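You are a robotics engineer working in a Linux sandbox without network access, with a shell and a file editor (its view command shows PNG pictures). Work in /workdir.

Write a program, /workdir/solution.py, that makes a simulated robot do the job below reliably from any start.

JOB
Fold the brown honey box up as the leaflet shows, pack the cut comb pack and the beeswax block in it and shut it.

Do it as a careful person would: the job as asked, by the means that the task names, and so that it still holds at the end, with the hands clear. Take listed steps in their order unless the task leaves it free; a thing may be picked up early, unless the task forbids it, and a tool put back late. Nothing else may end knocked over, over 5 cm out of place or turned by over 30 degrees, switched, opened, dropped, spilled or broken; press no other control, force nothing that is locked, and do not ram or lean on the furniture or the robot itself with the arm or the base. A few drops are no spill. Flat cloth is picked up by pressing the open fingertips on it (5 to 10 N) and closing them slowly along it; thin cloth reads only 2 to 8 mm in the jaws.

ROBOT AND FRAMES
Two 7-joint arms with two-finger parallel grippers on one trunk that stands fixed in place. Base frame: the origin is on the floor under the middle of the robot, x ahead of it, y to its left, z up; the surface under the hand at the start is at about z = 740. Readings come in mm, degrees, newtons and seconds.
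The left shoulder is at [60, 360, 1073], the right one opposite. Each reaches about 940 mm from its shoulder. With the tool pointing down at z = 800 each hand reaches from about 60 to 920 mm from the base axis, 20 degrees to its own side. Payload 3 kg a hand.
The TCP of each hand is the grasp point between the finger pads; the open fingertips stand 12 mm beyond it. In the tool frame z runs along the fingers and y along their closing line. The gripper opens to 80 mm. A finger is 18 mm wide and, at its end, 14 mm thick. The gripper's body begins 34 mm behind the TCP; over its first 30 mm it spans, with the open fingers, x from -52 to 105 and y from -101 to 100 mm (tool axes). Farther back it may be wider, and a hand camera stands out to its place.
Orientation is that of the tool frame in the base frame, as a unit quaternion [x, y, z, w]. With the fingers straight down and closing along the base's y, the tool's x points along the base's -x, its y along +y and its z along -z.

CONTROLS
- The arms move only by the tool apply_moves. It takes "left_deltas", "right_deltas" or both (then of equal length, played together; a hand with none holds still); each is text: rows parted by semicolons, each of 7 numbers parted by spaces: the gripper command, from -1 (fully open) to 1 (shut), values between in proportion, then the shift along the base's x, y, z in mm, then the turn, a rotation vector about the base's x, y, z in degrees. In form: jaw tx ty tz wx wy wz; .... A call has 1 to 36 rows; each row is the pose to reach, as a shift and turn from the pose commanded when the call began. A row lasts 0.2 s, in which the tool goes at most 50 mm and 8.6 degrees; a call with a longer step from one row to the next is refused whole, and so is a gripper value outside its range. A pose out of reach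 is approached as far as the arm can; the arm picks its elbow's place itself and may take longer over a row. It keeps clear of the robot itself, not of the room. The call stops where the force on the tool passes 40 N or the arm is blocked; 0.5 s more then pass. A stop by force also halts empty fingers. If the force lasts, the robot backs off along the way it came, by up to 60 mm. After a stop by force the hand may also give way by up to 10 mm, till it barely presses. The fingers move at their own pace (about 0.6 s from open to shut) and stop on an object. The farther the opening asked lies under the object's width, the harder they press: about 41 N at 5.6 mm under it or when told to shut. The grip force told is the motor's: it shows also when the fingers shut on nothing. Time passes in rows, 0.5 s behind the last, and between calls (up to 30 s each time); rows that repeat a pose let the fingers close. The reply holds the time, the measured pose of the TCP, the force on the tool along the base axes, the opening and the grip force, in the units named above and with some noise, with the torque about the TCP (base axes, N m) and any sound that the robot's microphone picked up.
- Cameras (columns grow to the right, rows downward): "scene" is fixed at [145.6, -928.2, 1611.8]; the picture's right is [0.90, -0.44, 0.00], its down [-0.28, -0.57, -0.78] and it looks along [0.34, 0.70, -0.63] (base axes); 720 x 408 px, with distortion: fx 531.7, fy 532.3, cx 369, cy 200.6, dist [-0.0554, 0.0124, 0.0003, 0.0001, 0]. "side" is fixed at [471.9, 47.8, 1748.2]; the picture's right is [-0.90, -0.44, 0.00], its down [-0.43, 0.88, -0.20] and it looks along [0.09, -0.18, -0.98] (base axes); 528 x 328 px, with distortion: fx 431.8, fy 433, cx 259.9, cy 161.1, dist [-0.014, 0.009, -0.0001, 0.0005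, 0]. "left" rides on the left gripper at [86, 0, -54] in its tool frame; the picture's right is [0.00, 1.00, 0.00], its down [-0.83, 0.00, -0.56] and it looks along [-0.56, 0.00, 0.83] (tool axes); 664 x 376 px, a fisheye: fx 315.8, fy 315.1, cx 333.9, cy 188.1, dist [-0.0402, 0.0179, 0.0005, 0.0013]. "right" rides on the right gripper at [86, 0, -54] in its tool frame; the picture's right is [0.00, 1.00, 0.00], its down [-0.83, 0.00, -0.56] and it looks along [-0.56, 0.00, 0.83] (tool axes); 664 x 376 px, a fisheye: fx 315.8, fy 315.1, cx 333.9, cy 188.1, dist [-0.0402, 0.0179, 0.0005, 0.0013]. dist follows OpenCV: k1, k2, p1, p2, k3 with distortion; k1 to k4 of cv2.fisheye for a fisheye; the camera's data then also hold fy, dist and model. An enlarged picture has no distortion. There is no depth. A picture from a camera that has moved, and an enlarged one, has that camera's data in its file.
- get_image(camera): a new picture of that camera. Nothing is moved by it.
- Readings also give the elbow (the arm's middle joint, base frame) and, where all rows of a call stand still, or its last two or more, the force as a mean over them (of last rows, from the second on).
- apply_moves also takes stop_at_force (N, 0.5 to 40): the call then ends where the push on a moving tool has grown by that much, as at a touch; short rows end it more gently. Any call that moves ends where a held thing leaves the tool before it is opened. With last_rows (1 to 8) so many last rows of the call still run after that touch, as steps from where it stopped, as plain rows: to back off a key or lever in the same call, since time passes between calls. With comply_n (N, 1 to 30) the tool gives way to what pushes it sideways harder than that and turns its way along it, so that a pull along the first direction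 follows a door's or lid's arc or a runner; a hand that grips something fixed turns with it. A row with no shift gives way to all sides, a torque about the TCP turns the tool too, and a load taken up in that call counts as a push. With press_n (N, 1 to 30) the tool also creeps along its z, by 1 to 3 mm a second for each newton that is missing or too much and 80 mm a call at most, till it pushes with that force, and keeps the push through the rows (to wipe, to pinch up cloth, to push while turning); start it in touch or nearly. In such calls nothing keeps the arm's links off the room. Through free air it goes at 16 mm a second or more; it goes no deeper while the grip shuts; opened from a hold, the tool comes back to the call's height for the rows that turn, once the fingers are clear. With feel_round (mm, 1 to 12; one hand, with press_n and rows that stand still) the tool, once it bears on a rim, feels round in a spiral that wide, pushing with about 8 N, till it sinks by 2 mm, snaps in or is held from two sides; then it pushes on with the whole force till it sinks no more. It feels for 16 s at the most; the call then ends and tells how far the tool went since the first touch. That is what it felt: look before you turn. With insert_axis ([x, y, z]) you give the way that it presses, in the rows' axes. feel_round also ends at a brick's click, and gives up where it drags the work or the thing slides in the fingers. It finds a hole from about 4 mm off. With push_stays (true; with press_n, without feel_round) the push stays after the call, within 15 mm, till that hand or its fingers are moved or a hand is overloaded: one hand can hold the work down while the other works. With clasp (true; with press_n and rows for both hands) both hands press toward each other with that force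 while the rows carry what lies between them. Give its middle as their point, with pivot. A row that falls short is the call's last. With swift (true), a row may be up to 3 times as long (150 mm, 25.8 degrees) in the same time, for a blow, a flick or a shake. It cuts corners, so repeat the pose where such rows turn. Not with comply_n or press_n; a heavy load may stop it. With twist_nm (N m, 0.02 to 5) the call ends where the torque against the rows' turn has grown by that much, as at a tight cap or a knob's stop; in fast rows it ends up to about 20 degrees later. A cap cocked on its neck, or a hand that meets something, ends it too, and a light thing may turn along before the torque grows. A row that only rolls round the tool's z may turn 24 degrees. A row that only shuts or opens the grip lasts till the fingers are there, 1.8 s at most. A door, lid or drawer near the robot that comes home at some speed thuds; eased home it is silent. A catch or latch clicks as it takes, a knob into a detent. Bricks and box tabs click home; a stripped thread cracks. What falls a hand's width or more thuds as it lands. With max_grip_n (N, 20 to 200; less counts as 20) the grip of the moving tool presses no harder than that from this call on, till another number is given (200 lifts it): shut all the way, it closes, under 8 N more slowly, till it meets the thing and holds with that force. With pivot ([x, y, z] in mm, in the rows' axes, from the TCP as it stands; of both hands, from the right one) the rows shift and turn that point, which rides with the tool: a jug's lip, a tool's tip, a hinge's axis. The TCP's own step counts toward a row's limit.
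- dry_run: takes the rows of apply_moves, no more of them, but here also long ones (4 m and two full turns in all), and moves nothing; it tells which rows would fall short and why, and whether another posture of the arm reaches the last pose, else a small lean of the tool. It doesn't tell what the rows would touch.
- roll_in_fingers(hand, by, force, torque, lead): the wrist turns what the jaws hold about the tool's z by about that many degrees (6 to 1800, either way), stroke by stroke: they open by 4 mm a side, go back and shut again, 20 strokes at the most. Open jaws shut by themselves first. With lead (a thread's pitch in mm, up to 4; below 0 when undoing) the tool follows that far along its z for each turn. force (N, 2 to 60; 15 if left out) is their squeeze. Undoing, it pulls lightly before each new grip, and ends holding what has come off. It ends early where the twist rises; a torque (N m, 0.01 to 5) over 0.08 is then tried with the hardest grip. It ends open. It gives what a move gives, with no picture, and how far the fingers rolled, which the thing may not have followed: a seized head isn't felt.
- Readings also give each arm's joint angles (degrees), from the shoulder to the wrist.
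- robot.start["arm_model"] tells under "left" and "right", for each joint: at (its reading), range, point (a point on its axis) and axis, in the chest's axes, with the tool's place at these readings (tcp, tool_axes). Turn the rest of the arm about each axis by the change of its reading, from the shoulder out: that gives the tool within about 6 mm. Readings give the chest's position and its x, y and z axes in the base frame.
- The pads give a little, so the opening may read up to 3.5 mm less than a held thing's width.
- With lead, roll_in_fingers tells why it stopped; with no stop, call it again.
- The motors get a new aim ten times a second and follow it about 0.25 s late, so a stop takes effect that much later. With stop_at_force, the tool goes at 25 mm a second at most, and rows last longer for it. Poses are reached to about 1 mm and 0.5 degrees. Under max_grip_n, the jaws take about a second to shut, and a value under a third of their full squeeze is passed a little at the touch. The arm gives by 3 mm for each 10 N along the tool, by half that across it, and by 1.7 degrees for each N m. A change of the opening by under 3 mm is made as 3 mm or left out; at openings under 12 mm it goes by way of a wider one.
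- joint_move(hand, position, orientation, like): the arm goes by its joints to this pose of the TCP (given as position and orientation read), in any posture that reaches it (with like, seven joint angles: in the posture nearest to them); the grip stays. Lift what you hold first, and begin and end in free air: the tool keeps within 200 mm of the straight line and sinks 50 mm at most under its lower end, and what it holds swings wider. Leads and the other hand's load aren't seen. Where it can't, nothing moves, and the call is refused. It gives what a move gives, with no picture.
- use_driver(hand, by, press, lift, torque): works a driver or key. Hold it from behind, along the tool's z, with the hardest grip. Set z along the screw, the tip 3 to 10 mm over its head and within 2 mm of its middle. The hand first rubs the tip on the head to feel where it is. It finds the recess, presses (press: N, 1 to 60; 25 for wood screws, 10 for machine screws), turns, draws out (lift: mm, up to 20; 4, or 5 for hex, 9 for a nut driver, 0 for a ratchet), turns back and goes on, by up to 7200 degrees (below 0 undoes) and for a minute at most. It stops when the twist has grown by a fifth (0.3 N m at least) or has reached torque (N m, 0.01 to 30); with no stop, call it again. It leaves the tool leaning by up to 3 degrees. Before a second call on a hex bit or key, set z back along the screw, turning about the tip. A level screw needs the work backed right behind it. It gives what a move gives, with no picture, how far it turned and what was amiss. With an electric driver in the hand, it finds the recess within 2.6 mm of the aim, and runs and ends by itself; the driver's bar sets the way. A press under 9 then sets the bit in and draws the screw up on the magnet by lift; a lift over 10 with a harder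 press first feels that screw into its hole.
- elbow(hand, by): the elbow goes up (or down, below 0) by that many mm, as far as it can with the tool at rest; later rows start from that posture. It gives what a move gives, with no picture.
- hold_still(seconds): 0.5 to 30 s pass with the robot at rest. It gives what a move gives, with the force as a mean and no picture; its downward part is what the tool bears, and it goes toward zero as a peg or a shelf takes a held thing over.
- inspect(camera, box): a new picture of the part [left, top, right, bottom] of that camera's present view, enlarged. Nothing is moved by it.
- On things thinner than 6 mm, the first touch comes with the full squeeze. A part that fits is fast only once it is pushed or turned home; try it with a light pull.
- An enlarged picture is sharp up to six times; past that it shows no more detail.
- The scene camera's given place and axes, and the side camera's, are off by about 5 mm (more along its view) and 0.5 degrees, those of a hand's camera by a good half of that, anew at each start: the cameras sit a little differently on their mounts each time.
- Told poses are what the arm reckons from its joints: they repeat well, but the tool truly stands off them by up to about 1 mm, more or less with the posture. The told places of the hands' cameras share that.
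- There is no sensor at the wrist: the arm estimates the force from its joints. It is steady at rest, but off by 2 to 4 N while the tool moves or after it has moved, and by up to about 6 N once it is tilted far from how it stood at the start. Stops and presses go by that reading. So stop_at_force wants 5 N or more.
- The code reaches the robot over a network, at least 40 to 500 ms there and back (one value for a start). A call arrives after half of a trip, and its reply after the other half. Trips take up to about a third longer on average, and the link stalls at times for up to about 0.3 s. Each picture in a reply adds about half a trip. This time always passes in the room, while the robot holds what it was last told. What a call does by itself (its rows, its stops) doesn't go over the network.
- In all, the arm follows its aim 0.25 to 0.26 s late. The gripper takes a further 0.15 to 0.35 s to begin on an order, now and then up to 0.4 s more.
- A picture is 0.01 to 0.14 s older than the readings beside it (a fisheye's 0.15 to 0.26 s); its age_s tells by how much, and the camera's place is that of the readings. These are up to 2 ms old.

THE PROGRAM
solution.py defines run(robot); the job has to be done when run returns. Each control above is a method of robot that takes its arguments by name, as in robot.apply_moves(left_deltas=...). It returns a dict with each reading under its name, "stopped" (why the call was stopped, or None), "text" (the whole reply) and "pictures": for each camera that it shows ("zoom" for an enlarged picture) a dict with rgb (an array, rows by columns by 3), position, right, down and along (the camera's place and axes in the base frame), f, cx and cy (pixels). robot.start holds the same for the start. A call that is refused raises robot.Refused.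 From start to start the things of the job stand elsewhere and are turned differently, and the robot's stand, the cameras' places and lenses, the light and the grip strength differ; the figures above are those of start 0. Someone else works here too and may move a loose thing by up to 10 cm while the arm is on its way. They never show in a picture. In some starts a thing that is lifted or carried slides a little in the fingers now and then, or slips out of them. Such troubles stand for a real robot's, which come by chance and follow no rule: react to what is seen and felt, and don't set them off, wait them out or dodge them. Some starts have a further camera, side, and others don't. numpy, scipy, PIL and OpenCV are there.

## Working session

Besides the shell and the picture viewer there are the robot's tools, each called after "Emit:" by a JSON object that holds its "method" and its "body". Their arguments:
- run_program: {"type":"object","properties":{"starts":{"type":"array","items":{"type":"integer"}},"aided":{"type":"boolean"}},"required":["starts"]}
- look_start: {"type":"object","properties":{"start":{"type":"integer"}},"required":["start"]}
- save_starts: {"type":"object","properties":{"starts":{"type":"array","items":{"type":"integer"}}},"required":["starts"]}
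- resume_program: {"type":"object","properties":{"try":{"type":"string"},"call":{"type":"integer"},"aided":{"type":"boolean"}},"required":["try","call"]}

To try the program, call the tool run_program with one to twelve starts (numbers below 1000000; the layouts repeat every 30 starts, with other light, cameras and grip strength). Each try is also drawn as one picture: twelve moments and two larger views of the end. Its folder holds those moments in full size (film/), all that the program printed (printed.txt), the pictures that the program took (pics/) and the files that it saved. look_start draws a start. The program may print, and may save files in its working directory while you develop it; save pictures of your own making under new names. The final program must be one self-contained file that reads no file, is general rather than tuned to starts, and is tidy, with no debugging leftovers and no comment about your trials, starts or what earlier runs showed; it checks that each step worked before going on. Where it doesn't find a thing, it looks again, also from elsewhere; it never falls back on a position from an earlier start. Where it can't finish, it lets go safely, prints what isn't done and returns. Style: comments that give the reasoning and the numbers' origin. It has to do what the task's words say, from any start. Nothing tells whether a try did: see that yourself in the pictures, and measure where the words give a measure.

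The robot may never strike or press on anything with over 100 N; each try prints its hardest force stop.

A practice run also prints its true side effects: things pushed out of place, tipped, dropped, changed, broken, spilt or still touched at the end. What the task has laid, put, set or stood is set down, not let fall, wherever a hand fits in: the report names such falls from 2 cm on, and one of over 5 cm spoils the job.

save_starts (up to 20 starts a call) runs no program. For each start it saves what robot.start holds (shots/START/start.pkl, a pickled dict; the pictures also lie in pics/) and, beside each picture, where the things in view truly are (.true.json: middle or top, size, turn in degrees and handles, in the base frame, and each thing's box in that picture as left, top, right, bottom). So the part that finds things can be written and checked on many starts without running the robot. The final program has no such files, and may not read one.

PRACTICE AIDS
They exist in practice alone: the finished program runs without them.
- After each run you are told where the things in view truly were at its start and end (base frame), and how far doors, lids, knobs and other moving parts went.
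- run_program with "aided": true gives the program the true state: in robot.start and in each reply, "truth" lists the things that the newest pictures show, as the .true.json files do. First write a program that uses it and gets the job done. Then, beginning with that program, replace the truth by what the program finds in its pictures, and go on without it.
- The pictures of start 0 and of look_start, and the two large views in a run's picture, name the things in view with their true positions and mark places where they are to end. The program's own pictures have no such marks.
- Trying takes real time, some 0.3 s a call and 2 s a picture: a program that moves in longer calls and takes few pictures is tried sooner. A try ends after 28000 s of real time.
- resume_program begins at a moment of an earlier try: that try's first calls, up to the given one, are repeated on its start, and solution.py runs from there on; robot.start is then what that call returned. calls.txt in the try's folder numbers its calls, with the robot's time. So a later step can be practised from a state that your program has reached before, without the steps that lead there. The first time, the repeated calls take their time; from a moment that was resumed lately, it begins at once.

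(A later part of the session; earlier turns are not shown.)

Emit:
{"method": "run_program", "body": {"starts": [5,13,16,0], "aided": true}}

```text
start 5: the program ran to its end; ended at 239 s after 134 calls; force stops 1, the hardest at 40 N; side effects: none; picture: runs/046_start5/film.png
truly, at the start (base frame, mm): brown honey box middle [481.0, -61.0, 741.0], turned -90.0 degrees; cut comb pack middle [527.0, 220.0, 750.0], turned -14.0 degrees; brown honey box inside top [483.0, -61.0, 743.0], turned -90.0 degrees; beeswax block middle [529.0, -324.0, 748.0], turned 92.0 degrees; brown honey box left lid wing middle [645.0, 28.0, 741.0], turned to 0.0 degrees (shut 90.0, open 0.0); brown honey box left back ear middle [563.0, 38.0, 741.0], turned to 0.0 degrees (shut 90.0, open 0.0); brown honey box left side middle [481.0, 37.0, 741.0], turned to 0.0 degrees (shut 90.0, open 0.0); brown honey box right back ear middle [565.0, -158.0, 741.0], turned to 0.0 degrees (shut 90.0, open 0.0); brown honey box lid middle [643.0, -60.0, 741.0], turned to -0.0 degrees (shut 90.0, open 0.0); brown honey box back wall middle [565.0, -60.0, 741.0], turned to -0.0 degrees (shut 90.0, open 0.0); brown honey box right side middle [482.0, -159.0, 741.0], turned to 0.0 degrees (shut 90.0, open 0.0); brown honey box lid flap middle [716.0, -59.0, 741.0], turned to 0.0 degrees (shut 90.0, open 0.0); brown honey box right lid wing middle [646.0, -148.0, 741.0], turned to 0.0 degrees (shut 90.0, open 0.0); leaflet middle [885.0, -42.0, 873.0], turned -87.0 degrees; brown honey box left front ear middle [395.0, 36.0, 741.0], turned to -0.0 degrees (shut 90.0, open 0.0); brown honey box right front ear middle [397.0, -160.0, 741.0], turned to -0.0 degrees (shut 90.0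, open 0.0)
truly, at the end (base frame, mm): brown honey box middle [447.0, -43.0, 741.0], turned -3.0 degrees; cut comb pack middle [405.0, -400.0, 750.0], turned -91.0 degrees; brown honey box inside top [447.0, -41.0, 743.0], turned -3.0 degrees; beeswax block middle [535.0, -397.0, 748.0], turned 89.0 degrees; brown honey box lid flap middle [458.0, 191.0, 742.0], turned to 0.0 degrees (shut 90.0, open 0.0); brown honey box inner wall middle [440.0, -176.0, 742.0], turned to 0.0 degrees (shut 90.0, open 0.0); brown honey box wall top middle [442.0, -151.0, 742.0], turned to 0.1 degrees (shut 90.0, open 0.0); brown honey box front wall middle [443.0, -126.0, 742.0], turned to 0.0 degrees (shut 90.0, open 0.0); brown honey box right front ear middle [532.0, -133.0, 758.0], turned to 0.0 degrees (shut 90.0, open 0.0); brown honey box left lid wing middle [367.0, 125.0, 742.0], turned to 0.3 degrees (shut 90.0, open 0.0); brown honey box lid middle [455.0, 118.0, 742.0], turned to 0.0 degrees (shut 90.0, open 0.0); brown honey box left front ear middle [345.0, -123.0, 742.0], turned to 0.2 degrees (shut 90.0, open 0.0); brown honey box right lid wing middle [542.0, 116.0, 742.0], turned to 0.1 degrees (shut 90.0, open 0.0); brown honey box back wall middle [451.0, 40.0, 741.0], turned to 0.0 degrees (shut 90.0, open 0.0); brown honey box right side middle [537.0, -47.0, 759.0], turned to 51.8 degrees (shut 90.0, open 0.0); brown honey box left back ear middle [353.0, 44.0, 742.0], turned to 0.4 degrees (shut 90.0, open 0.0)
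truly, parts that move: brown honey box left lid wing turns from 90 (shut) to 0 (open) degrees: 0 at the start, 0 to 0.3 on the way, 0.3 at the end; brown honey box left back ear turns from 90 (shut) to 0 (open) degrees: 0 at the start, 0 to 0.5 on the way, 0.4 at the end; brown honey box left side turns from 90 (shut) to 0 (open) degrees: 0 at the start, 0 to 0.6 on the way, 0.6 at the end; brown honey box right back ear turns from 90 (shut) to 0 (open) degrees: 0 at the start, 0 to 0.1 on the way, 0.1 at the end; brown honey box lid turns from 90 (shut) to 0 (open) degrees: -0 at the start, -0.1 to -0 on the way, 0 at the end; brown honey box back wall turns from 90 (shut) to 0 (open) degrees: -0 at the start, -0 to 0.2 on the way, 0 at the end; brown honey box right side turns from 90 (shut) to 0 (open) degrees: 0 at the start, 0 to 90.2 on the way, 51.8 at the end; brown honey box lid flap turns from 90 (shut) to 0 (open) degrees: 0 at the start, 0 to 0 on the way, 0 at the end
lifting the right side: stopped in row 2 (right hand): the force on the tool passed its limit at 40 N (the readings are from after the stop); the commanded pose is now the measured one
Stopped: no success with bringing the blank to the work place. Not done: clear the work place, fold the sides up, fold the ears in, roll and lock the front wall, crease the wings and the flap, raise the back wall, pack the goods, shut the lid.

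start 13: the program ran to its end; ended at 266 s after 136 calls; force stops 4, the hardest at 40 N; side effects: none; picture: runs/046_start13/film.png
truly, at the start (base frame, mm): brown honey box middle [464.0, 21.0, 741.0], turned -169.0 degrees; cut comb pack middle [510.0, 227.0, 750.0], turned 134.0 degrees; brown honey box inside top [465.0, 19.0, 743.0], turned -169.0 degrees; beeswax block middle [393.0, -244.0, 748.0], turned -38.0 degrees; brown honey box lid flap middle [509.0, -209.0, 741.0], turned to 0.0 degrees (shut 90.0, open 0.0); brown honey box left front ear middle [544.0, 124.0, 741.0], turned to -0.0 degrees (shut 90.0, open 0.0); brown honey box lid middle [495.0, -137.0, 741.0], turned to -0.0 degrees (shut 90.0, open 0.0); brown honey box left lid wing middle [582.0, -123.0, 741.0], turned to 0.0 degrees (shut 90.0, open 0.0); leaflet middle [778.0, -125.0, 873.0], turned -104.0 degrees; brown honey box inner wall middle [439.0, 151.0, 741.0], turned to 0.0 degrees (shut 90.0, open 0.0); brown honey box right lid wing middle [410.0, -157.0, 741.0], turned to 0.0 degrees (shut 90.0, open 0.0); brown honey box wall top middle [444.0, 127.0, 741.0], turned to -0.0 degrees (shut 90.0, open 0.0); brown honey box left side middle [561.0, 40.0, 741.0], turned to 0.0 degrees (shut 90.0, open 0.0); brown honey box front wall middle [449.0, 103.0, 741.0], turned to -0.0 degrees (shut 90.0, open 0.0); brown honey box back wall middle [480.0, -61.0, 741.0], turned to -0.0 degrees (shut 90.0, open 0.0); brown honey box left back ear middle [576.0, -41.0, 741.0], turned to 0.0 degrees (shut 90.0, open 0.0)
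truly, at the end (base frame, mm): brown honey box middle [561.0, 35.0, 741.0], turned -177.0 degrees; cut comb pack middle [404.0, -399.0, 750.0], turned 90.0 degrees; brown honey box inside top [561.0, 33.0, 743.0], turned -177.0 degrees; beeswax block middle [535.0, -397.0, 748.0], turned -91.0 degrees; brown honey box right side middle [464.0, 29.0, 746.0], turned to 12.6 degrees (shut 90.0, open 0.0); brown honey box front wall middle [556.0, 118.0, 742.0], turned to 0.3 degrees (shut 90.0, open 0.0); brown honey box back wall middle [566.0, -49.0, 742.0], turned to 0.1 degrees (shut 90.0, open 0.0); brown honey box wall top middle [555.0, 142.0, 742.0], turned to -0.0 degrees (shut 90.0, open 0.0); brown honey box right front ear middle [459.0, 114.0, 746.0], turned to -0.0 degrees (shut 90.0, open 0.0); brown honey box left side middle [659.0, 40.0, 742.0], turned to 0.4 degrees (shut 90.0, open 0.0); brown honey box right back ear middle [469.0, -54.0, 746.0], turned to 0.2 degrees (shut 90.0, open 0.0); brown honey box inner wall middle [554.0, 167.0, 742.0], turned to -0.1 degrees (shut 90.0, open 0.0); brown honey box left front ear middle [654.0, 125.0, 742.0], turned to 0.3 degrees (shut 90.0, open 0.0); brown honey box left back ear middle [664.0, -42.0, 742.0], turned to 0.5 degrees (shut 90.0, open 0.0); brown honey box lid middle [571.0, -126.0, 742.0], turned to -0.1 degrees (shut 90.0, open 0.0); brown honey box right lid wing middle [483.0, -134.0, 742.0], turned to 0.2 degrees (shut 90.0, open 0.0)
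truly, parts that move: brown honey box lid flap turns from 90 (shut) to 0 (open) degrees: 0 at the start, 0 to 0 on the way, 0 at the end; brown honey box left front ear turns from 90 (shut) to 0 (open) degrees: -0 at the start, -0 to 0.4 on the way, 0.3 at the end; brown honey box lid turns from 90 (shut) to 0 (open) degrees: -0 at the start, -0.2 to -0 on the way, -0.1 at the end; brown honey box left lid wing turns from 90 (shut) to 0 (open) degrees: 0 at the start, 0 to 0 on the way, -0 at the end; brown honey box inner wall turns from 90 (shut) to 0 (open) degrees: 0 at the start, -0.1 to 0 on the way, -0.1 at the end; brown honey box right lid wing turns from 90 (shut) to 0 (open) degrees: 0 at the start, 0 to 0.2 on the way, 0.2 at the end; brown honey box wall top turns from 90 (shut) to 0 (open) degrees: -0 at the start, -0 to -0 on the way, -0 at the end; brown honey box left side turns from 90 (shut) to 0 (open) degrees: 0 at the start, 0 to 0.5 on the way, 0.4 at the end
lifting the right side: stopped in row 5 (right hand): the force on the tool passed its limit at 40 N (the readings are from after the stop); the commanded pose is now the measured one
lifting the right side: stopped in row 5 (right hand): the force on the tool passed its limit at 40 N (the readings are from after the stop); the commanded pose is now the measured one
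lifting the right side: stopped in row 1 (right hand): the force on the tool passed its limit at 40 N (the readings are from after the stop); the commanded pose is now the measured one
lifting the right side: stopped in row 6 (right hand): the force on the tool passed its limit at 40 N (the readings are from after the stop); the commanded pose is now the measured one
bringing the blank to the work place: no success with lifting the right side
bringing the blank to the work place: right hand out of reach, approached as far as the arm can: row 6 (row 6: joint 7 at its end (1 is at the shoulder); short by 7.0 mm and 10.0 degrees)
Stopped: right hand out of reach, approached as far as the arm can: row 1 (row 1: joint 7 at its end (1 is at the shoulder); short by 21.0 mm and 8.0 degrees). Not done: clear the work place, fold the sides up, fold the ears in, roll and lock the front wall, crease the wings and the flap, raise the back wall, pack the goods, shut the lid.
The hands could not be drawn clear: right hand out of reach, approached as far as the arm can: row 1 (row 1: joint 7 at its end (1 is at the shoulder); short by 21.0 mm and 8.0 degrees).

start 16: the program ran to its end; ended at 221 s after 122 calls; force stops 1, the hardest at 40 N; side effects: none; picture: runs/046_start16/film.png
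truly, at the start (base frame, mm): brown honey box middle [535.0, 7.0, 741.0], turned 106.0 degrees; cut comb pack middle [579.0, 220.0, 750.0], turned -32.0 degrees; brown honey box inside top [533.0, 7.0, 743.0], turned 106.0 degrees; beeswax block middle [522.0, -169.0, 748.0], turned 171.0 degrees; brown honey box left side middle [561.0, -87.0, 741.0], turned to -0.0 degrees (shut 90.0, open 0.0); brown honey box left front ear middle [644.0, -64.0, 741.0], turned to -0.0 degrees (shut 90.0, open 0.0); brown honey box left back ear middle [482.0, -109.0, 741.0], turned to 0.0 degrees (shut 90.0, open 0.0); brown honey box front wall middle [615.0, 29.0, 741.0], turned to -0.0 degrees (shut 90.0, open 0.0); brown honey box left lid wing middle [401.0, -121.0, 741.0], turned to 0.0 degrees (shut 90.0, open 0.0); brown honey box wall top middle [639.0, 36.0, 741.0], turned to -0.0 degrees (shut 90.0, open 0.0); brown honey box back wall middle [455.0, -15.0, 741.0], turned to -0.0 degrees (shut 90.0, open 0.0); brown honey box inner wall middle [663.0, 43.0, 741.0], turned to 0.0 degrees (shut 90.0, open 0.0); brown honey box right side middle [509.0, 102.0, 741.0], turned to 0.0 degrees (shut 90.0, open 0.0); brown honey box right front ear middle [591.0, 124.0, 741.0], turned to -0.0 degrees (shut 90.0, open 0.0); brown honey box lid middle [380.0, -36.0, 741.0], turned to -0.0 degrees (shut 90.0, open 0.0); brown honey box right back ear middle [429.0, 79.0, 741.0], turned to 0.0 degrees (shut 90.0, open 0.0)
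truly, at the end (base frame, mm): brown honey box middle [564.0, -35.0, 741.0], turned 33.0 degrees; cut comb pack middle [470.0, -400.0, 750.0], turned -90.0 degrees; brown honey box inside top [563.0, -33.0, 743.0], turned 33.0 degrees; beeswax block middle [600.0, -399.0, 748.0], turned -91.0 degrees; brown honey box left side middle [489.0, -84.0, 758.0], turned to 51.2 degrees (shut 90.0, open 0.0); brown honey box left front ear middle [536.0, -155.0, 758.0], turned to 0.0 degrees (shut 90.0, open 0.0); brown honey box left back ear middle [444.0, -15.0, 758.0], turned to 0.1 degrees (shut 90.0, open 0.0); brown honey box lid flap middle [436.0, 162.0, 742.0], turned to -0.0 degrees (shut 90.0, open 0.0); brown honey box front wall middle [610.0, -104.0, 742.0], turned to 0.1 degrees (shut 90.0, open 0.0); brown honey box back wall middle [519.0, 35.0, 741.0], turned to -0.0 degrees (shut 90.0, open 0.0); brown honey box wall top middle [623.0, -125.0, 742.0], turned to -0.0 degrees (shut 90.0, open 0.0); brown honey box right lid wing middle [548.0, 151.0, 742.0], turned to 0.2 degrees (shut 90.0, open 0.0); brown honey box inner wall middle [637.0, -146.0, 742.0], turned to -0.0 degrees (shut 90.0, open 0.0); brown honey box lid middle [476.0, 100.0, 742.0], turned to 0.0 degrees (shut 90.0, open 0.0); brown honey box left lid wing middle [401.0, 55.0, 742.0], turned to 0.1 degrees (shut 90.0, open 0.0); brown honey box right side middle [646.0, 19.0, 742.0], turned to 0.4 degrees (shut 90.0, open 0.0)
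truly, parts that move: brown honey box left side turns from 90 (shut) to 0 (open) degrees: -0 at the start, -0 to 92 on the way, 51.2 at the end; brown honey box left front ear turns from 90 (shut) to 0 (open) degrees: -0 at the start, -0 to -0 on the way, 0 at the end; brown honey box left back ear turns from 90 (shut) to 0 (open) degrees: 0 at the start, 0 to 0.1 on the way, 0.1 at the end; brown honey box front wall turns from 90 (shut) to 0 (open) degrees: -0 at the start, -0 to 0.2 on the way, 0.1 at the end; brown honey box left lid wing turns from 90 (shut) to 0 (open) degrees: 0 at the start, 0 to 0.1 on the way, 0.1 at the end; brown honey box wall top turns from 90 (shut) to 0 (open) degrees: -0 at the start, -0 to -0 on the way, -0 at the end; brown honey box back wall turns from 90 (shut) to 0 (open) degrees: -0 at the start, -0.1 to 0.2 on the way, -0 at the end; brown honey box inner wall turns from 90 (shut) to 0 (open) degrees: 0 at the start, 0 to 0 on the way, -0 at the end
setting the wax block aside: stopped in row 12 (right hand): the held thing left the tool; the commanded pose is now the measured one
lifting the left side: stopped in row 3 (right hand): the force on the tool passed its limit at 40 N (the readings are from after the stop); the commanded pose is now the measured one
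bringing the blank to the work place: right hand out of reach, approached as far as the arm can: row 11 (row 11: joint 7 at its end (1 is at the shoulder); short by 2.0 mm and 9.0 degrees)
Stopped: right hand out of reach, approached as far as the arm can: row 1 (row 1: joint 2, 7 at its end (1 is at the shoulder); short by 9.0 mm and 5.0 degrees). Not done: clear the work place, fold the sides up, fold the ears in, roll and lock the front wall, crease the wings and the flap, raise the back wall, pack the goods, shut the lid.
The hands could not be drawn clear: right hand out of reach, approached as far as the arm can: row 1 (row 1: joint 2, 7 at its end (1 is at the shoulder); short by 14.0 mm and 8.0 degrees).

start 0: the program ran to its end; ended at 841 s after 359 calls; force stops 6, the hardest at 42 N; side effects: none; picture: runs/046_start0/film.png
truly, at the start (base frame, mm): brown honey box middle [515.0, -39.0, 741.0], turned -77.0 degrees; cut comb pack middle [624.0, 174.0, 750.0], turned 3.0 degrees; brown honey box inside top [516.0, -38.0, 743.0], turned -77.0 degrees; beeswax block middle [462.0, -265.0, 748.0], turned 157.0 degrees; brown honey box left side middle [493.0, 57.0, 741.0], turned to 0.0 degrees (shut 90.0, open 0.0); brown honey box left back ear middle [574.0, 75.0, 741.0], turned to 0.0 degrees (shut 90.0, open 0.0); brown honey box right side middle [536.0, -135.0, 741.0], turned to 0.0 degrees (shut 90.0, open 0.0); brown honey box right front ear middle [453.0, -153.0, 741.0], turned to -0.0 degrees (shut 90.0, open 0.0); brown honey box left front ear middle [410.0, 38.0, 741.0], turned to -0.0 degrees (shut 90.0, open 0.0); brown honey box right back ear middle [617.0, -116.0, 741.0], turned to 0.0 degrees (shut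 90.0, open 0.0); brown honey box left lid wing middle [655.0, 83.0, 741.0], turned to 0.0 degrees (shut 90.0, open 0.0); brown honey box back wall middle [596.0, -20.0, 741.0], turned to -0.0 degrees (shut 90.0, open 0.0); brown honey box front wall middle [433.0, -57.0, 741.0], turned to -0.0 degrees (shut 90.0, open 0.0); brown honey box wall top middle [409.0, -63.0, 741.0], turned to -0.0 degrees (shut 90.0, open 0.0); brown honey box right lid wing middle [694.0, -88.0, 741.0], turned to 0.0 degrees (shut 90.0, open 0.0); brown honey box inner wall middle [385.0, -68.0, 741.0], turned to -0.0 degrees (shut 90.0, open 0.0)
truly, at the end (base frame, mm): brown honey box middle [597.0, -6.0, 742.0], turned 8.0 degrees; cut comb pack middle [466.0, -403.0, 750.0], turned -90.0 degrees; brown honey box inside top [597.0, -4.0, 743.0], turned 8.0 degrees; beeswax block middle [596.0, -398.0, 748.0], turned -89.0 degrees; brown honey box lid flap middle [564.0, 227.0, 742.0], turned to 0.0 degrees (shut 90.0, open 0.0); brown honey box left lid wing middle [487.0, 144.0, 742.0], turned to 1.3 degrees (shut 90.0, open 0.0); brown honey box lid middle [574.0, 154.0, 742.0], turned to -0.0 degrees (shut 90.0, open 0.0); brown honey box left back ear middle [501.0, 63.0, 761.0], turned to -10.2 degrees (shut 90.0, open 0.0); brown honey box left front ear middle [551.0, -73.0, 770.0], turned to 86.4 degrees (shut 90.0, open 0.0); brown honey box inner wall middle [616.0, -136.0, 749.0], turned to 21.0 degrees (shut 90.0, open 0.0); brown honey box right lid wing middle [661.0, 169.0, 742.0], turned to 0.8 degrees (shut 90.0, open 0.0); brown honey box wall top middle [613.0, -113.0, 742.0], turned to 1.0 degrees (shut 90.0, open 0.0); brown honey box back wall middle [585.0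, 77.0, 742.0], turned to 0.4 degrees (shut 90.0, open 0.0); brown honey box front wall middle [609.0, -88.0, 742.0], turned to -1.5 degrees (shut 90.0, open 0.0); brown honey box left side middle [517.0, -17.0, 763.0], turned to 75.9 degrees (shut 90.0, open 0.0); brown honey box right back ear middle [644.0, 63.0, 767.0], turned to 83.2 degrees (shut 90.0, open 0.0)
truly, parts that move: brown honey box left side turns from 90 (shut) to 0 (open) degrees: 0 at the start, 0 to 147.7 on the way, 75.9 at the end; brown honey box left back ear turns from 90 (shut) to 0 (open) degrees: 0 at the start, -26.8 to 0.7 on the way, -10.2 at the end; brown honey box right side turns from 90 (shut) to 0 (open) degrees: 0 at the start, 0 to 150.7 on the way, 80.6 at the end; brown honey box right front ear turns from 90 (shut) to 0 (open) degrees: -0 at the start, -35.5 to 145.7 on the way, 84.8 at the end; brown honey box left front ear turns from 90 (shut) to 0 (open) degrees: -0 at the start, -26.4 to 150.1 on the way, 86.4 at the end; brown honey box right back ear turns from 90 (shut) to 0 (open) degrees: 0 at the start, -36.1 to 144.1 on the way, 83.2 at the end; brown honey box left lid wing turns from 90 (shut) to 0 (open) degrees: 0 at the start, 0 to 1.4 on the way, 1.3 at the end; brown honey box back wall turns from 90 (shut) to 0 (open) degrees: -0 at the start, -0.1 to 0.7 on the way, 0.4 at the end
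lifting the right side: stopped in row 1 (right hand): the force on the tool passed its limit at 40 N (the readings are from after the stop); the commanded pose is now the measured one
bringing the blank to the work place: no success with lifting the right side
lifting the right side: stopped in row 3 (right hand): the force on the tool passed its limit at 40 N (the readings are from after the stop); the commanded pose is now the measured one
lifting the left side: stopped in row 3 (right hand): the force on the tool passed its limit at 40 N (the readings are from after the stop); the commanded pose is now the measured one
lifting the left side: stopped in row 14 (right hand): the force on the tool passed its limit at 42 N (the readings are from after the stop); the commanded pose is now the measured one
lifting the left side: stopped in row 3 (right hand): the force on the tool passed its limit at 40 N (the readings are from after the stop); the commanded pose is now the measured one
folding the ears in: stopped in row 22 (right hand): the force on the tool passed its limit at 40 N (the readings are from after the stop); the commanded pose is now the measured one
folding the ears in: right hand out of reach, approached as far as the arm can: row 5 (row 5: the arm would meet the other arm; short by 20.0 mm and 0.0 degrees)
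folding the ears in: right hand out of reach, approached as far as the arm can: row 7 (row 7: the arm would meet the other arm; short by 14.0 mm and 1.0 degrees)
folding the ears in: right hand out of reach, approached as far as the arm can: row 7 (row 7: the arm would meet the other arm; short by 16.0 mm and 1.0 degrees)
Stopped: no success with folding the ears in. Not done: fold the ears in, roll and lock the front wall, crease the wings and the flap, raise the back wall, pack the goods, shut the lid.
```

```bash
cd /workdir && cut -c1-230 runs/046_start5/log.txt
```

```text
  1    3.2 overview:481 box 481 -61 741 y-89.6 t0 L(-361.6 -19.1 299.6)(-361.1 60.9 299.6) g80.0 f0.1 F(1 2 0) R(239.1 58.1 300.5)(238.7 -21.9 300.4) g80.0 f0.0 F(-1 2 -2) 
  2    3.2 view:477 box 481 -61 741 y-89.6 t0 get_image 
  3    3.2 view:477 box 481 -61 741 y-89.6 t0 get_image 
  4    6.0 survey:498 box 481 -61 741 y-90.0 t0 L(-511.4 -101.4 230.1)(-511.1 -21.4 229.9) g80.0 f0.1 F(1 1 2) R(388.8 -21.5 229.9)(389.0 -101.5 229.7) g80.0 f0.2 F(-0 0 -1) 
  5    9.6 view:476 box 481 -61 741 y-89.6 t0 L(-68.0 92.8 232.2)(1.6 132.4 232.2) g80.0 f0.0 F(-0 0 1) 
  6    9.6 view:477 box 481 -61 741 y-89.6 t0 get_image 
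  7   12.2 view:476 box 481 -61 741 y-89.6 t0 L(-43.1 9.0 180.2)(-42.7 89.0 180.2) g80.0 f0.0 F(1 2 1) 
  8   12.2 view:477 box 481 -61 741 y-89.6 t0 get_image 
  9   15.1 view:476 box 481 -61 741 y-89.6 t0 L(15.3 -34.1 232.4)(-59.8 -6.5 232.2) g80.0 f0.0 F(0 1 1) 
 10   15.1 view:477 box 481 -61 741 y-89.6 t0 get_image 
 11   19.9 survey:506 box 481 -61 741 y-90.0 t0 L(-510.7 -100.1 230.8)(-510.9 -20.1 230.6) g80.0 f0.0 F(1 1 1) 
 12   22.9 view:476 box 481 -61 741 y-89.6 t0 R(5.9 132.9 232.8)(74.9 92.4 233.0) g80.0 f0.0 F(1 -1 -1) 
 13   22.9 view:477 box 481 -61 741 y-89.6 t0 get_image 
 14   25.6 view:476 box 481 -61 741 y-89.6 t0 R(48.7 89.1 180.6)(48.4 9.1 180.2) g80.0 f0.0 F(1 0 -1) 
 15   25.6 view:477 box 481 -61 741 y-89.6 t0 get_image 
 16   28.5 view:476 box 481 -61 741 y-89.6 t0 R(65.8 -7.2 232.7)(-9.6 -34.0 232.7) g80.0 f0.0 F(-0 -1 -3) 
 17   28.5 view:477 box 481 -61 741 y-89.6 t0 get_image 
 18   31.9 survey:506 box 481 -61 741 y-90.0 t0 R(388.8 -21.4 230.2)(389.5 -101.4 230.0) g80.0 f0.0 F(-1 -0 -2) 
    SEE 481.1 -61.5 y-89.4 err(0.5 0.1 0.6)  ag 0.95 0.97 {'left': array([-2.4,  0.3,  1.3,  0. ,  0.1, -0.1]), 'right': array([ 2.3, -0.6, -4.9, -0.2, -0.2, -0.2])} near far 166 794
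 19   34.5 overview:481 box 481 -61 741 y-89.6 t0 L(-362.1 -19.3 300.5)(-361.3 60.7 300.5) g80.0 f0.0 F(1 -1 2) R(239.0 57.4 299.9)(238.8 -22.6 300.1) g80.0 f0.0 F(-1 -1 -3) 
 20   34.5 view:477 box 481 -61 741 y-89.6 t0 get_image 
 21   34.5 view:477 box 481 -61 741 y-89.6 t0 get_image 
    FIND wax block (array([ 529., -324.]), 92) err [0. 0.] 0.2
 22   37.0 bring:622 box 481 -61 741 y-89.6 t0 L(-512.6 -98.3 229.8)(-511.8 -18.3 230.0) g80.0 f0.0 F(0 0 2) 
 23   39.5 view:476 box 481 -61 741 y-89.6 t0 R(262.5 86.0 28.5)(264.7 6.0 28.5) g80.0 f0.1 F(0 -1 -2) 
 24   39.5 view:477 box 481 -61 741 y-89.6 t0 get_image 
    FIND wax block (array([ 528.8, -326.6]), 93) err [-0.2 -2.6] 1.2
 25   40.8 grasp:607 box 481 -61 741 y-89.6 t0 R(264.4 86.1 25.0)(268.2 6.2 25.0) g80.0 f0.1 F(-0 -1 -1) 
 26   43.0 grasp:608 box 481 -61 741 y-89.6 t0 R(264.2 85.7 9.1)(267.9 5.8 9.1) g80.0 f0.1 F(-0 0 -0) 
 27   44.8 grasp:609 box 481 -61 741 y-89.6 t0 R(265.1 69.4 9.3)(267.3 21.9 9.3) g47.5 f21.4 F(-0 -0 -0) 
 28   47.0 carry:616 box 481 -61 741 y-89.6 t0 R(339.4 75.3 13.1)(339.1 27.8 13.1) g47.5 f21.3 F(0 -1 -1) 
 29   48.5 bring:628 box 481 -61 741 y-89.6 t0 R(339.6 75.4 9.5)(339.3 27.9 9.5) g47.5 f21.4 F(0 -2 -1) 
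 30   49.7 bring:629 box 481 -61 741 y-89.6 t0 R(339.6 91.4 9.5)(339.1 11.9 9.5) g79.5 f0.0 F(0 -2 -2) 
 31   51.3 view:476 box 481 -61 741 y-89.6 t0 R(339.9 90.8 129.9)(339.4 11.3 129.9) g79.5 f0.1 F(0 2 -1) 
 32   51.3 view:477 box 481 -61 741 y-89.6 t0 get_image 
    FIND wax block (array([ 534.6, -395.2]), 90) err [-0.4  1.8] 1.0
 33   53.8 overview:481 box 481 -61 741 y-89.6 t0 L(-361.1 -19.3 300.0)(-360.8 60.7 299.6) g80.0 f0.1 F(0 0 1) R(239.5 57.3 299.4)(238.9 -22.2 299.4) g79.5 f0.1 F(1 1 -2) 
 34   53.8 view:477 box 481 -61 741 y-89.6 t0 get_image 
 35   53.8 view:477 box 481 -61 741 y-89.6 t0 get_image 
    FIND comb pack (array([527. , 226.4]), 173) err [0.  6.4] 7.0
 36   56.4 bring:622 box 481 -61 741 y-90.0 t0 R(388.8 -21.2 230.3)(388.7 -100.7 229.9) g79.5 f0.0 F(-0 1 -2) 
 37   60.1 view:476 box 481 -61 741 y-89.6 t0 L(-248.3 42.5 31.9)(-327.6 52.9 32.3) g80.0 f0.0 F(-0 0 1) 
 38   60.1 view:477 box 481 -61 741 y-89.6 t0 get_image 
    FIND comb pack (array([525., 220.]), 166) err [-2.  0.] 0.0
 39   62.4 grasp:607 box 481 -61 741 y-89.6 t0 L(-241.8 36.0 28.0)(-319.3 55.5 28.2) g80.0 f0.0 F(-1 0 1) 
 40   65.0 grasp:608 box 481 -61 741 y-89.6 t0 L(-242.4 36.2 9.4)(-319.9 55.7 9.6) g80.0 f0.0 F(0 0 1) 
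 41   67.1 grasp:609 box 481 -61 741 y-89.6 t0 L(-254.2 39.1 9.4)(-307.9 52.6 9.6) g55.3 f21.8 F(-0 0 1) 
 42   70.1 carry:616 box 481 -61 741 y-89.6 t0 L(-131.3 -177.1 14.4)(-184.9 -163.3 14.4) g55.3 f21.7 F(1 1 2) 
 43   71.6 bring:628 box 481 -61 741 y-89.6 t0 L(-131.6 -176.7 9.4)(-185.2 -162.9 9.4) g55.3 f21.8 F(-0 -0 2) 
 44   72.8 bring:629 box 481 -61 741 y-89.6 t0 L(-119.6 -179.8 9.3)(-197.0 -159.8 9.5) g80.0 f0.1 F(-0 -0 2) 
 45   74.4 view:476 box 481 -61 741 y-89.6 t0 L(-120.2 -179.6 130.4)(-197.7 -159.6 130.4) g80.0 f0.0 F(-0 1 0) 
 46   74.4 view:477 box 481 -61 741 y-89.6 t0 get_image 
    FIND comb pack (array([311.8,  95.6]), 165) err [-0.2 -0.4] 0.0
 47   77.7 bring:622 box 481 -61 741 y-90.0 t0 L(-511.2 -101.0 229.8)(-510.8 -21.0 230.0) g80.0 f0.1 F(0 -0 0) 
 48   82.2 view:476 box 481 -61 741 y-89.6 t0 R(-196.0 -157.8 31.4)(-119.4 -178.7 31.8) g79.5 f0.1 F(-1 -1 -2) 
 49   82.2 view:477 box 481 -61 741 y-89.6 t0 get_image 
    FIND comb pack (array([311.8,  96. ]), 166) err [-0.2  0. ] 1.0
 50   83.6 grasp:607 box 481 -61 741 y-89.6 t0 R(-196.6 -157.8 27.7)(-119.6 -177.3 27.9) g79.5 f0.1 F(-2 1 -1) 
 51   86.3 grasp:608 box 481 -61 741 y-89.6 t0 R(-195.8 -158.5 8.7)(-118.8 -178.2 8.9) g79.5 f0.1 F(1 -1 -1) 
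 52   88.0 grasp:609 box 481 -61 741 y-89.6 t0 R(-184.8 -161.3 8.9)(-131.2 -174.9 9.1) g55.3 f22.1 F(1 -1 -2) 
 53   92.8 carry:616 box 481 -61 741 y-89.6 t0 R(338.7 -50.6 14.2)(338.2 -105.9 14.0) g55.3 f22.1 F(1 -1 -3) 
 54   94.2 bring:628 box 481 -61 741 y-89.6 t0 R(338.2 -50.3 9.3)(337.7 -105.6 9.1) g55.3 f22.1 F(-0 -0 -1) 
 55   95.5 bring:629 box 481 -61 741 y-89.6 t0 R(338.6 -38.0 9.2)(337.8 -118.0 9.0) g80.0 f0.2 F(-0 -0 -0) 
 56   97.2 view:476 box 481 -61 741 y-89.6 t0 R(338.9 -38.3 129.9)(338.2 -118.3 129.7) g80.0 f0.1 F(-0 -2 -0) 
 57   97.2 view:477 box 481 -61 741 y-89.6 t0 get_image 
    FIND comb pack (array([ 405., -402.]), 90) err [ 0. -2.] 1.0
 58   98.7 bring_blank:826 box 481 -61 741 y-89.6 t0 L(-512.0 -97.8 229.8)(-511.5 -17.8 230.0) g80.0 f0.0 F(-0 0 1) 
 59  101.9 view:476 box 481 -61 741 y-89.6 t0 R(117.1 0.8 109.3)(37.1 0.7 109.5) g80.0 f0.0 F(2 -1 -2) 
 60  101.9 view:477 box 481 -61 741 y-89.6 t0 get_image 
    SEE 481.0 -61.2 y-89.3 err(0.2 -0.0 0.3)  ag 0.97 True
 61  103.9 bite:727 box 481 -61 741 y-89.6 t0 R(123.6 0.8 5.1)(56.6 0.4 6.5) g67.0 f0.0 F(1 -1 -1) 
 62  105.7 bite:728 box 481 -61 741 y-89.6 t0 R(123.3 0.4 0.7)(56.6 -0.2 2.5) g66.8 f0.1 F(1 -3 4) 
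 63  107.0 bite:730 box 482 -58 741 y-89.6 t0 R(119.3 0.0 1.4)(66.5 -0.4 2.6) g52.8 f0.1 F(1 -2 6) rs=1 
 64  108.3 bite:730 box 482 -57 741 y-89.6 t0 R(119.2 0.0 0.8)(70.0 -0.4 2.4) g49.3 f1.1 F(0 -3 6) 
 65  109.3 bite:730 box 482 -57 741 y-89.3 t0 R(118.9 -0.4 1.0)(71.2 -0.4 2.4) g47.7 f5.2 F(2 -3 6) 
 66  111.0 bite:733 box 482 -57 741 y-89.3 t0 R(118.8 -0.3 0.3)(71.1 -0.2 2.1) g47.7 f5.2 F(5 -7 23) rs=0 
 67  116.6 bite:735 box 482 -56 741 y-89.5 t0 R(119.1 0.4 0.6)(71.6 0.2 2.3) g47.5 f13.4 F(5 -6 23) 
 68  119.5 stroke:756 box 482 -56 741 y-89.3 t0 R(112.9 0.7 22.2)(70.7 0.6 5.7) g45.3 f8.1 F(11 -4 25) rs=30 
 69  120.6 stroke:757 box 483 -56 741 y-88.9 t0 hold_still 
 70  123.2 stroke:761 box 481 -55 742 y-89.3 t0 R(123.3 -0.3 27.4)(72.6 -0.3 21.7) g51.0 f0.1 F(1 -0 -2) rs=10 fw=1 
 71  124.5 stroke:763 box 481 -55 742 y-89.3 t0 R(116.9 -0.4 110.1)(36.9 -0.4 110.1) g80.0 f0.1 F(0 1 -2) 
 72  124.5 view:477 box 481 -55 742 y-89.3 t0 get_image 
    SEE 480.7 -56.9 y-89.1 err(1.9 -0.3 0.2) rs=30/10 ag 0.92 True
 73  126.4 bite:727 box 481 -55 742 y-89.3 t0 R(120.2 -0.2 5.9)(44.2 -0.3 6.5) g76.0 f0.1 F(1 -1 -1) 
 74  128.2 bite:728 box 482 -55 741 y-89.3 t0 R(120.0 -0.7 1.5)(44.1 -1.0 2.5) g75.9 f0.0 F(0 -3 3) 
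 75  129.6 bite:730 box 483 -49 741 y-89.6 t0 R(119.1 -0.4 2.0)(57.0 -1.1 2.8) g62.1 f0.4 F(1 -2 3) rs=12 
 76  130.6 bite:730 box 482 -48 741 y-89.6 t0 R(119.1 -0.1 1.9)(60.3 -0.6 2.9) g58.9 f1.3 F(-1 1 1) 
 77  131.7 bite:730 box 482 -46 741 y-90.0 t0 R(118.8 0.2 2.2)(65.1 -0.5 2.8) g53.7 f0.1 F(2 -0 3) rs=13 
 78  133.3 bite:733 box 483 -46 741 y-89.6 t0 R(118.6 -0.8 0.7)(64.8 -1.4 2.3) g53.8 f0.1 F(5 -8 22) rs=11 
 79  139.0 bite:735 box 483 -45 741 y-89.6 t0 R(118.6 -0.4 1.1)(65.3 -1.2 2.6) g53.4 f11.1 F(5 -5 23) 
 80  142.9 stroke:756 box 483 -42 741 y-89.6 t0 R(109.9 0.4 23.3)(67.6 0.1 6.8) g45.4 f10.2 F(8 -0 22) rs=44 
 81  146.6 stroke:757 box 483 -41 741 y-89.6 t0 hold_still 
 82  147.6 stroke:761 box 484 -37 741 y-89.6 t0 R(119.2 0.5 26.6)(68.3 0.4 7.3) g54.5 f0.0 F(2 1 3) rs=21 fw=0 STOP stopped in row 2 (right hand): the force on the tool passed its limit at 40 N (the reading
 83  151.8 withdraw:553 box 485 -33 742 y-90.4 t0 R(102.5 -0.7 91.6)(43.9 -1.6 68.7) g62.9 f0.0 F(2 1 -3) 
 84  152.8 withdraw:555 box 485 -33 742 y-90.4 t0 R(101.9 -0.4 171.5)(43.3 -1.2 148.6) g62.9 f0.1 F(0 2 -3) 
 85  155.9 withdraw:556 box 485 -33 742 y-90.0 t0 L(-362.5 -105.7 229.6)(-362.5 -25.7 229.8) g80.0 f0.1 F(-0 1 1) R(296.0 -35.0 227.6)(296.2 -97.9 226.8) g62.9 f0.0 F(2 -1 -2) 
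 86  159.2 view:476 box 485 -33 742 y-90.4 t0 R(140.0 -2.4 107.9)(60.1 -4.3 107.1) g79.9 f0.0 F(-0 1 -2) 
 87  159.2 view:477 box 485 -33 742 y-90.4 t0 get_image 
    SEE 484.4 -33.6 y-90.3 err(0.6 -0.6 0.1) rs=25/21 ag 0.97 True
 88  161.1 bite:727 box 485 -33 742 y-90.4 t0 R(120.7 -1.7 3.9)(40.8 -2.4 3.9) g79.9 f0.1 F(-1 0 -0) 
 89  162.9 bite:728 box 485 -33 741 y-90.4 t0 R(121.0 -0.6 1.5)(41.5 -1.4 2.7) g79.5 f0.1 F(2 -2 9) 
 90  164.1 bite:730 box 485 -31 741 y-90.4 t0 R(116.1 -0.8 2.1)(50.6 -0.8 2.7) g65.5 f4.1 F(3 -1 12) rs=23 
 91  165.8 bite:733 box 486 -31 741 y-90.4 t0 R(116.3 -1.4 0.6)(50.6 -1.6 2.4) g65.7 f4.6 F(9 -4 30) rs=21 
 92  171.4 bite:735 box 486 -31 741 y-90.0 t0 R(115.5 -1.8 0.5)(50.0 -1.7 2.5) g65.5 f11.1 F(6 -3 29) 
 93  175.1 stroke:756 box 486 -30 741 y-90.4 t0 R(96.1 -1.0 22.5)(50.2 -1.2 5.2) g49.1 f0.0 F(6 0 22) rs=72 
 94  178.7 stroke:757 box 486 -30 741 y-90.4 t0 hold_still 
 95  181.9 stroke:761 box 485 -31 742 y-90.0 t0 R(120.4 -2.1 20.9)(51.0 -2.1 17.4) g69.5 f0.2 F(-0 -1 -3) rs=39 
 96  183.2 stroke:763 box 485 -31 742 y-90.0 t0 R(117.5 -2.4 108.3)(38.0 -2.2 107.5) g79.5 f0.1 F(-1 0 -4) 
 97  183.2 view:477 box 485 -31 742 y-90.0 t0 get_image 
    SEE 484.0 -30.6 y-90.0 err(-0.4 -1.0 0.0) rs=43/39 ag 0.99 True
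 98  185.1 clamp_side:790 box 485 -31 742 y-90.0 t0 R(117.5 -2.1 6.8)(38.0 -2.0 6.0) g79.5 f0.1 F(1 -1 -3) 
 99  186.5 clamp_side:791 box 485 -30 741 y-90.4 t0 R(118.2 -1.0 3.4)(39.1 -1.3 3.0) g79.1 f0.0 F(1 -1 3) 
100  188.2 clamp_side:792 box 485 -32 741 y-90.0 t0 R(78.0 -1.7 3.0)(75.2 -1.7 3.0) g2.8 f22.0 F(1 -1 3) rs=90 
101  193.0 act:821 box 472 -43 742 y0.4 t0 R(77.6 -1.9 3.1)(74.8 -1.9 3.1) g2.8 f22.4 F(-0 -1 -1) 
102  194.7 act:822 box 446 -40 741 y-2.8 t0 R(142.3 2.2 3.2)(62.8 -1.7 3.0) g79.5 f0.1 F(2 -0 1) rs=50 
103  196.4 view:476 box 446 -40 741 y-2.8 t0 R(141.5 1.9 152.4)(61.8 -1.8 151.8) g79.8 f0.1 F(1 0 -2) 
104  196.4 view:477 box 446 -40 741 y-2.8 t0 get_image 
    SEE 445.8 -40.3 y-2.6 err(-0.2 -0.4 0.3) rs=54/50 ag 0.97 True
105  198.2 view:476 box 446 -40 741 y-2.8 t0 R(115.4 0.1 108.4)(35.6 -0.5 107.6) g79.8 f0.1 F(-0 -2 -2) 
106  198.2 view:477 box 446 -40 741 y-2.8 t0 get_image 
    SEE 445.1 -39.7 y-2.6 err(-0.9 0.3 0.2) rs=52/50 ag 1.00 True
107  200.2 clamp_side:790 box 446 -40 741 y-2.8 t0 R(116.1 1.5 6.3)(36.3 0.7 5.7) g79.8 f0.0 F(-0 0 0) 
108  201.6 clamp_side:791 box 446 -40 741 y-2.8 t0 R(117.0 1.4 3.2)(37.0 0.6 2.8) g80.0 f0.2 F(-0 -2 4) 
109  203.4 clamp_side:792 box 446 -39 741 y-2.5 t0 R(78.4 -0.3 3.0)(75.6 -0.3 3.0) g2.8 f22.0 F(-3 -1 3) rs=90 
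110  204.9 act:821 box 471 -45 741 y-0.4 t0 R(78.5 0.0 3.2)(75.7 0.0 3.2) g2.8 f22.0 F(-0 -1 2) 
111  206.5 act:822 box 447 -43 741 y-2.1 t0 R(140.7 3.3 3.7)(60.9 0.1 3.1) g79.8 f0.1 F(1 -1 1) rs=51 
112  208.1 view:476 box 447 -43 742 y-2.1 t0 R(140.7 3.1 152.3)(60.8 0.2 151.3) g80.0 f0.0 F(-1 0 -1) 
113  208.1 view:477 box 447 -43 742 y-2.1 t0 get_image 
    SEE 445.9 -42.7 y-2.3 err(-1.1 0.3 -0.1) rs=54/51 ag 0.88 True
114  209.9 view:476 box 447 -43 742 y-2.1 t0 R(115.2 0.3 108.4)(35.2 0.4 107.4) g80.0 f0.0 F(-0 -0 -2) 
115  209.9 view:477 box 447 -43 742 y-2.1 t0 get_image 
    SEE 445.9 -42.6 y-2.2 err(-1.1 0.4 -0.1) rs=54/51 ag 0.94 True
116  212.0 clamp_side:790 box 447 -43 742 y-2.1 t0 R(116.4 0.6 6.5)(36.5 0.8 5.7) g80.0 f0.0 F(-1 2 -2) 
117  213.4 clamp_side:791 box 447 -43 741 y-2.1 t0 R(116.8 0.6 3.4)(36.8 0.6 2.8) g80.0 f0.1 F(-1 0 4) 
118  215.1 clamp_side:792 box 447 -42 741 y-2.1 t0 R(77.8 0.3 3.1)(75.0 0.3 3.1) g2.8 f22.4 F(-1 -1 3) ls=1 rs=90 
119  216.5 act:821 box 472 -45 741 y-0.4 t0 R(77.7 -0.1 3.0)(74.9 -0.1 3.0) g2.8 f22.4 F(-2 -2 2) 
120  218.1 act:822 box 454 -43 741 y-1.5 t0 R(134.2 1.0 3.6)(54.5 -1.2 3.0) g79.8 f0.0 F(2 -0 2) rs=52 
121  219.8 view:476 box 453 -43 741 y-1.8 t0 R(134.4 2.6 152.9)(54.5 0.1 151.9) g80.0 f0.1 F(1 1 -3) 
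122  219.8 view:477 box 453 -43 741 y-1.8 t0 get_image 
    SEE 453.1 -43.5 y-1.4 err(0.1 -0.5 0.4) rs=55/52 ag 0.88 True
123  221.4 view:476 box 453 -43 741 y-1.8 t0 R(115.9 0.3 108.3)(35.9 -0.4 107.1) g80.0 f0.0 F(1 1 -2) 
124  221.4 view:477 box 453 -43 741 y-1.8 t0 get_image 
    SEE 453.2 -42.8 y-1.3 err(0.2 0.2 0.5) rs=55/52 ag 0.94 True
125  223.3 clamp_side:790 box 453 -43 741 y-1.8 t0 R(118.0 1.7 7.1)(38.0 1.0 6.1) g80.0 f0.0 F(-0 -0 -2) 
126  224.8 clamp_side:791 box 453 -43 741 y-1.8 t0 R(118.3 1.4 3.5)(38.3 0.8 2.9) g80.0 f0.1 F(0 -1 2) 
127  226.4 clamp_side:792 box 454 -43 741 y-1.4 t0 R(78.2 0.7 3.0)(75.4 0.7 3.0) g2.8 f21.4 F(1 -2 4) rs=90 
128  227.8 act:821 box 472 -45 741 y0.0 t0 R(77.8 0.4 3.1)(75.0 0.4 3.1) g2.8 f22.2 F(-0 -1 1) 
129  229.9 act:822 box 447 -43 741 y-2.8 t0 R(141.0 4.4 3.9)(61.9 0.6 3.1) g79.2 f0.1 F(1 0 2) rs=52 
130  231.5 view:476 box 447 -43 741 y-2.8 t0 R(140.4 5.2 153.2)(60.9 1.5 152.0) g79.6 f0.0 F(1 1 -1) 
131  231.5 view:477 box 447 -43 741 y-2.8 t0 get_image 
    SEE 446.6 -42.9 y-2.7 err(-0.5 0.1 0.2) rs=55/52 ag 0.92 True
132  235.4 withdraw:553 box 447 -43 741 y-2.8 t0 R(138.9 5.5 220.9)(59.4 1.8 219.1) g79.6 f0.1 F(-0 0 -1) 
133  236.5 withdraw:555 box 447 -43 741 y-2.8 t0 R(139.0 4.7 301.4)(59.5 1.0 299.4) g79.6 f0.1 F(1 1 -3) 
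134  238.9 withdraw:556 box 447 -43 741 y-2.8 t0 L(-85.8 368.8 229.9)(-5.9 372.8 230.1) g80.0 f0.0 F(1 -0 -0) R(25.5 -285.6 228.8)(-53.9 -289.7 227.2) g79.6 f0.0 F(1 1 -1) 
```

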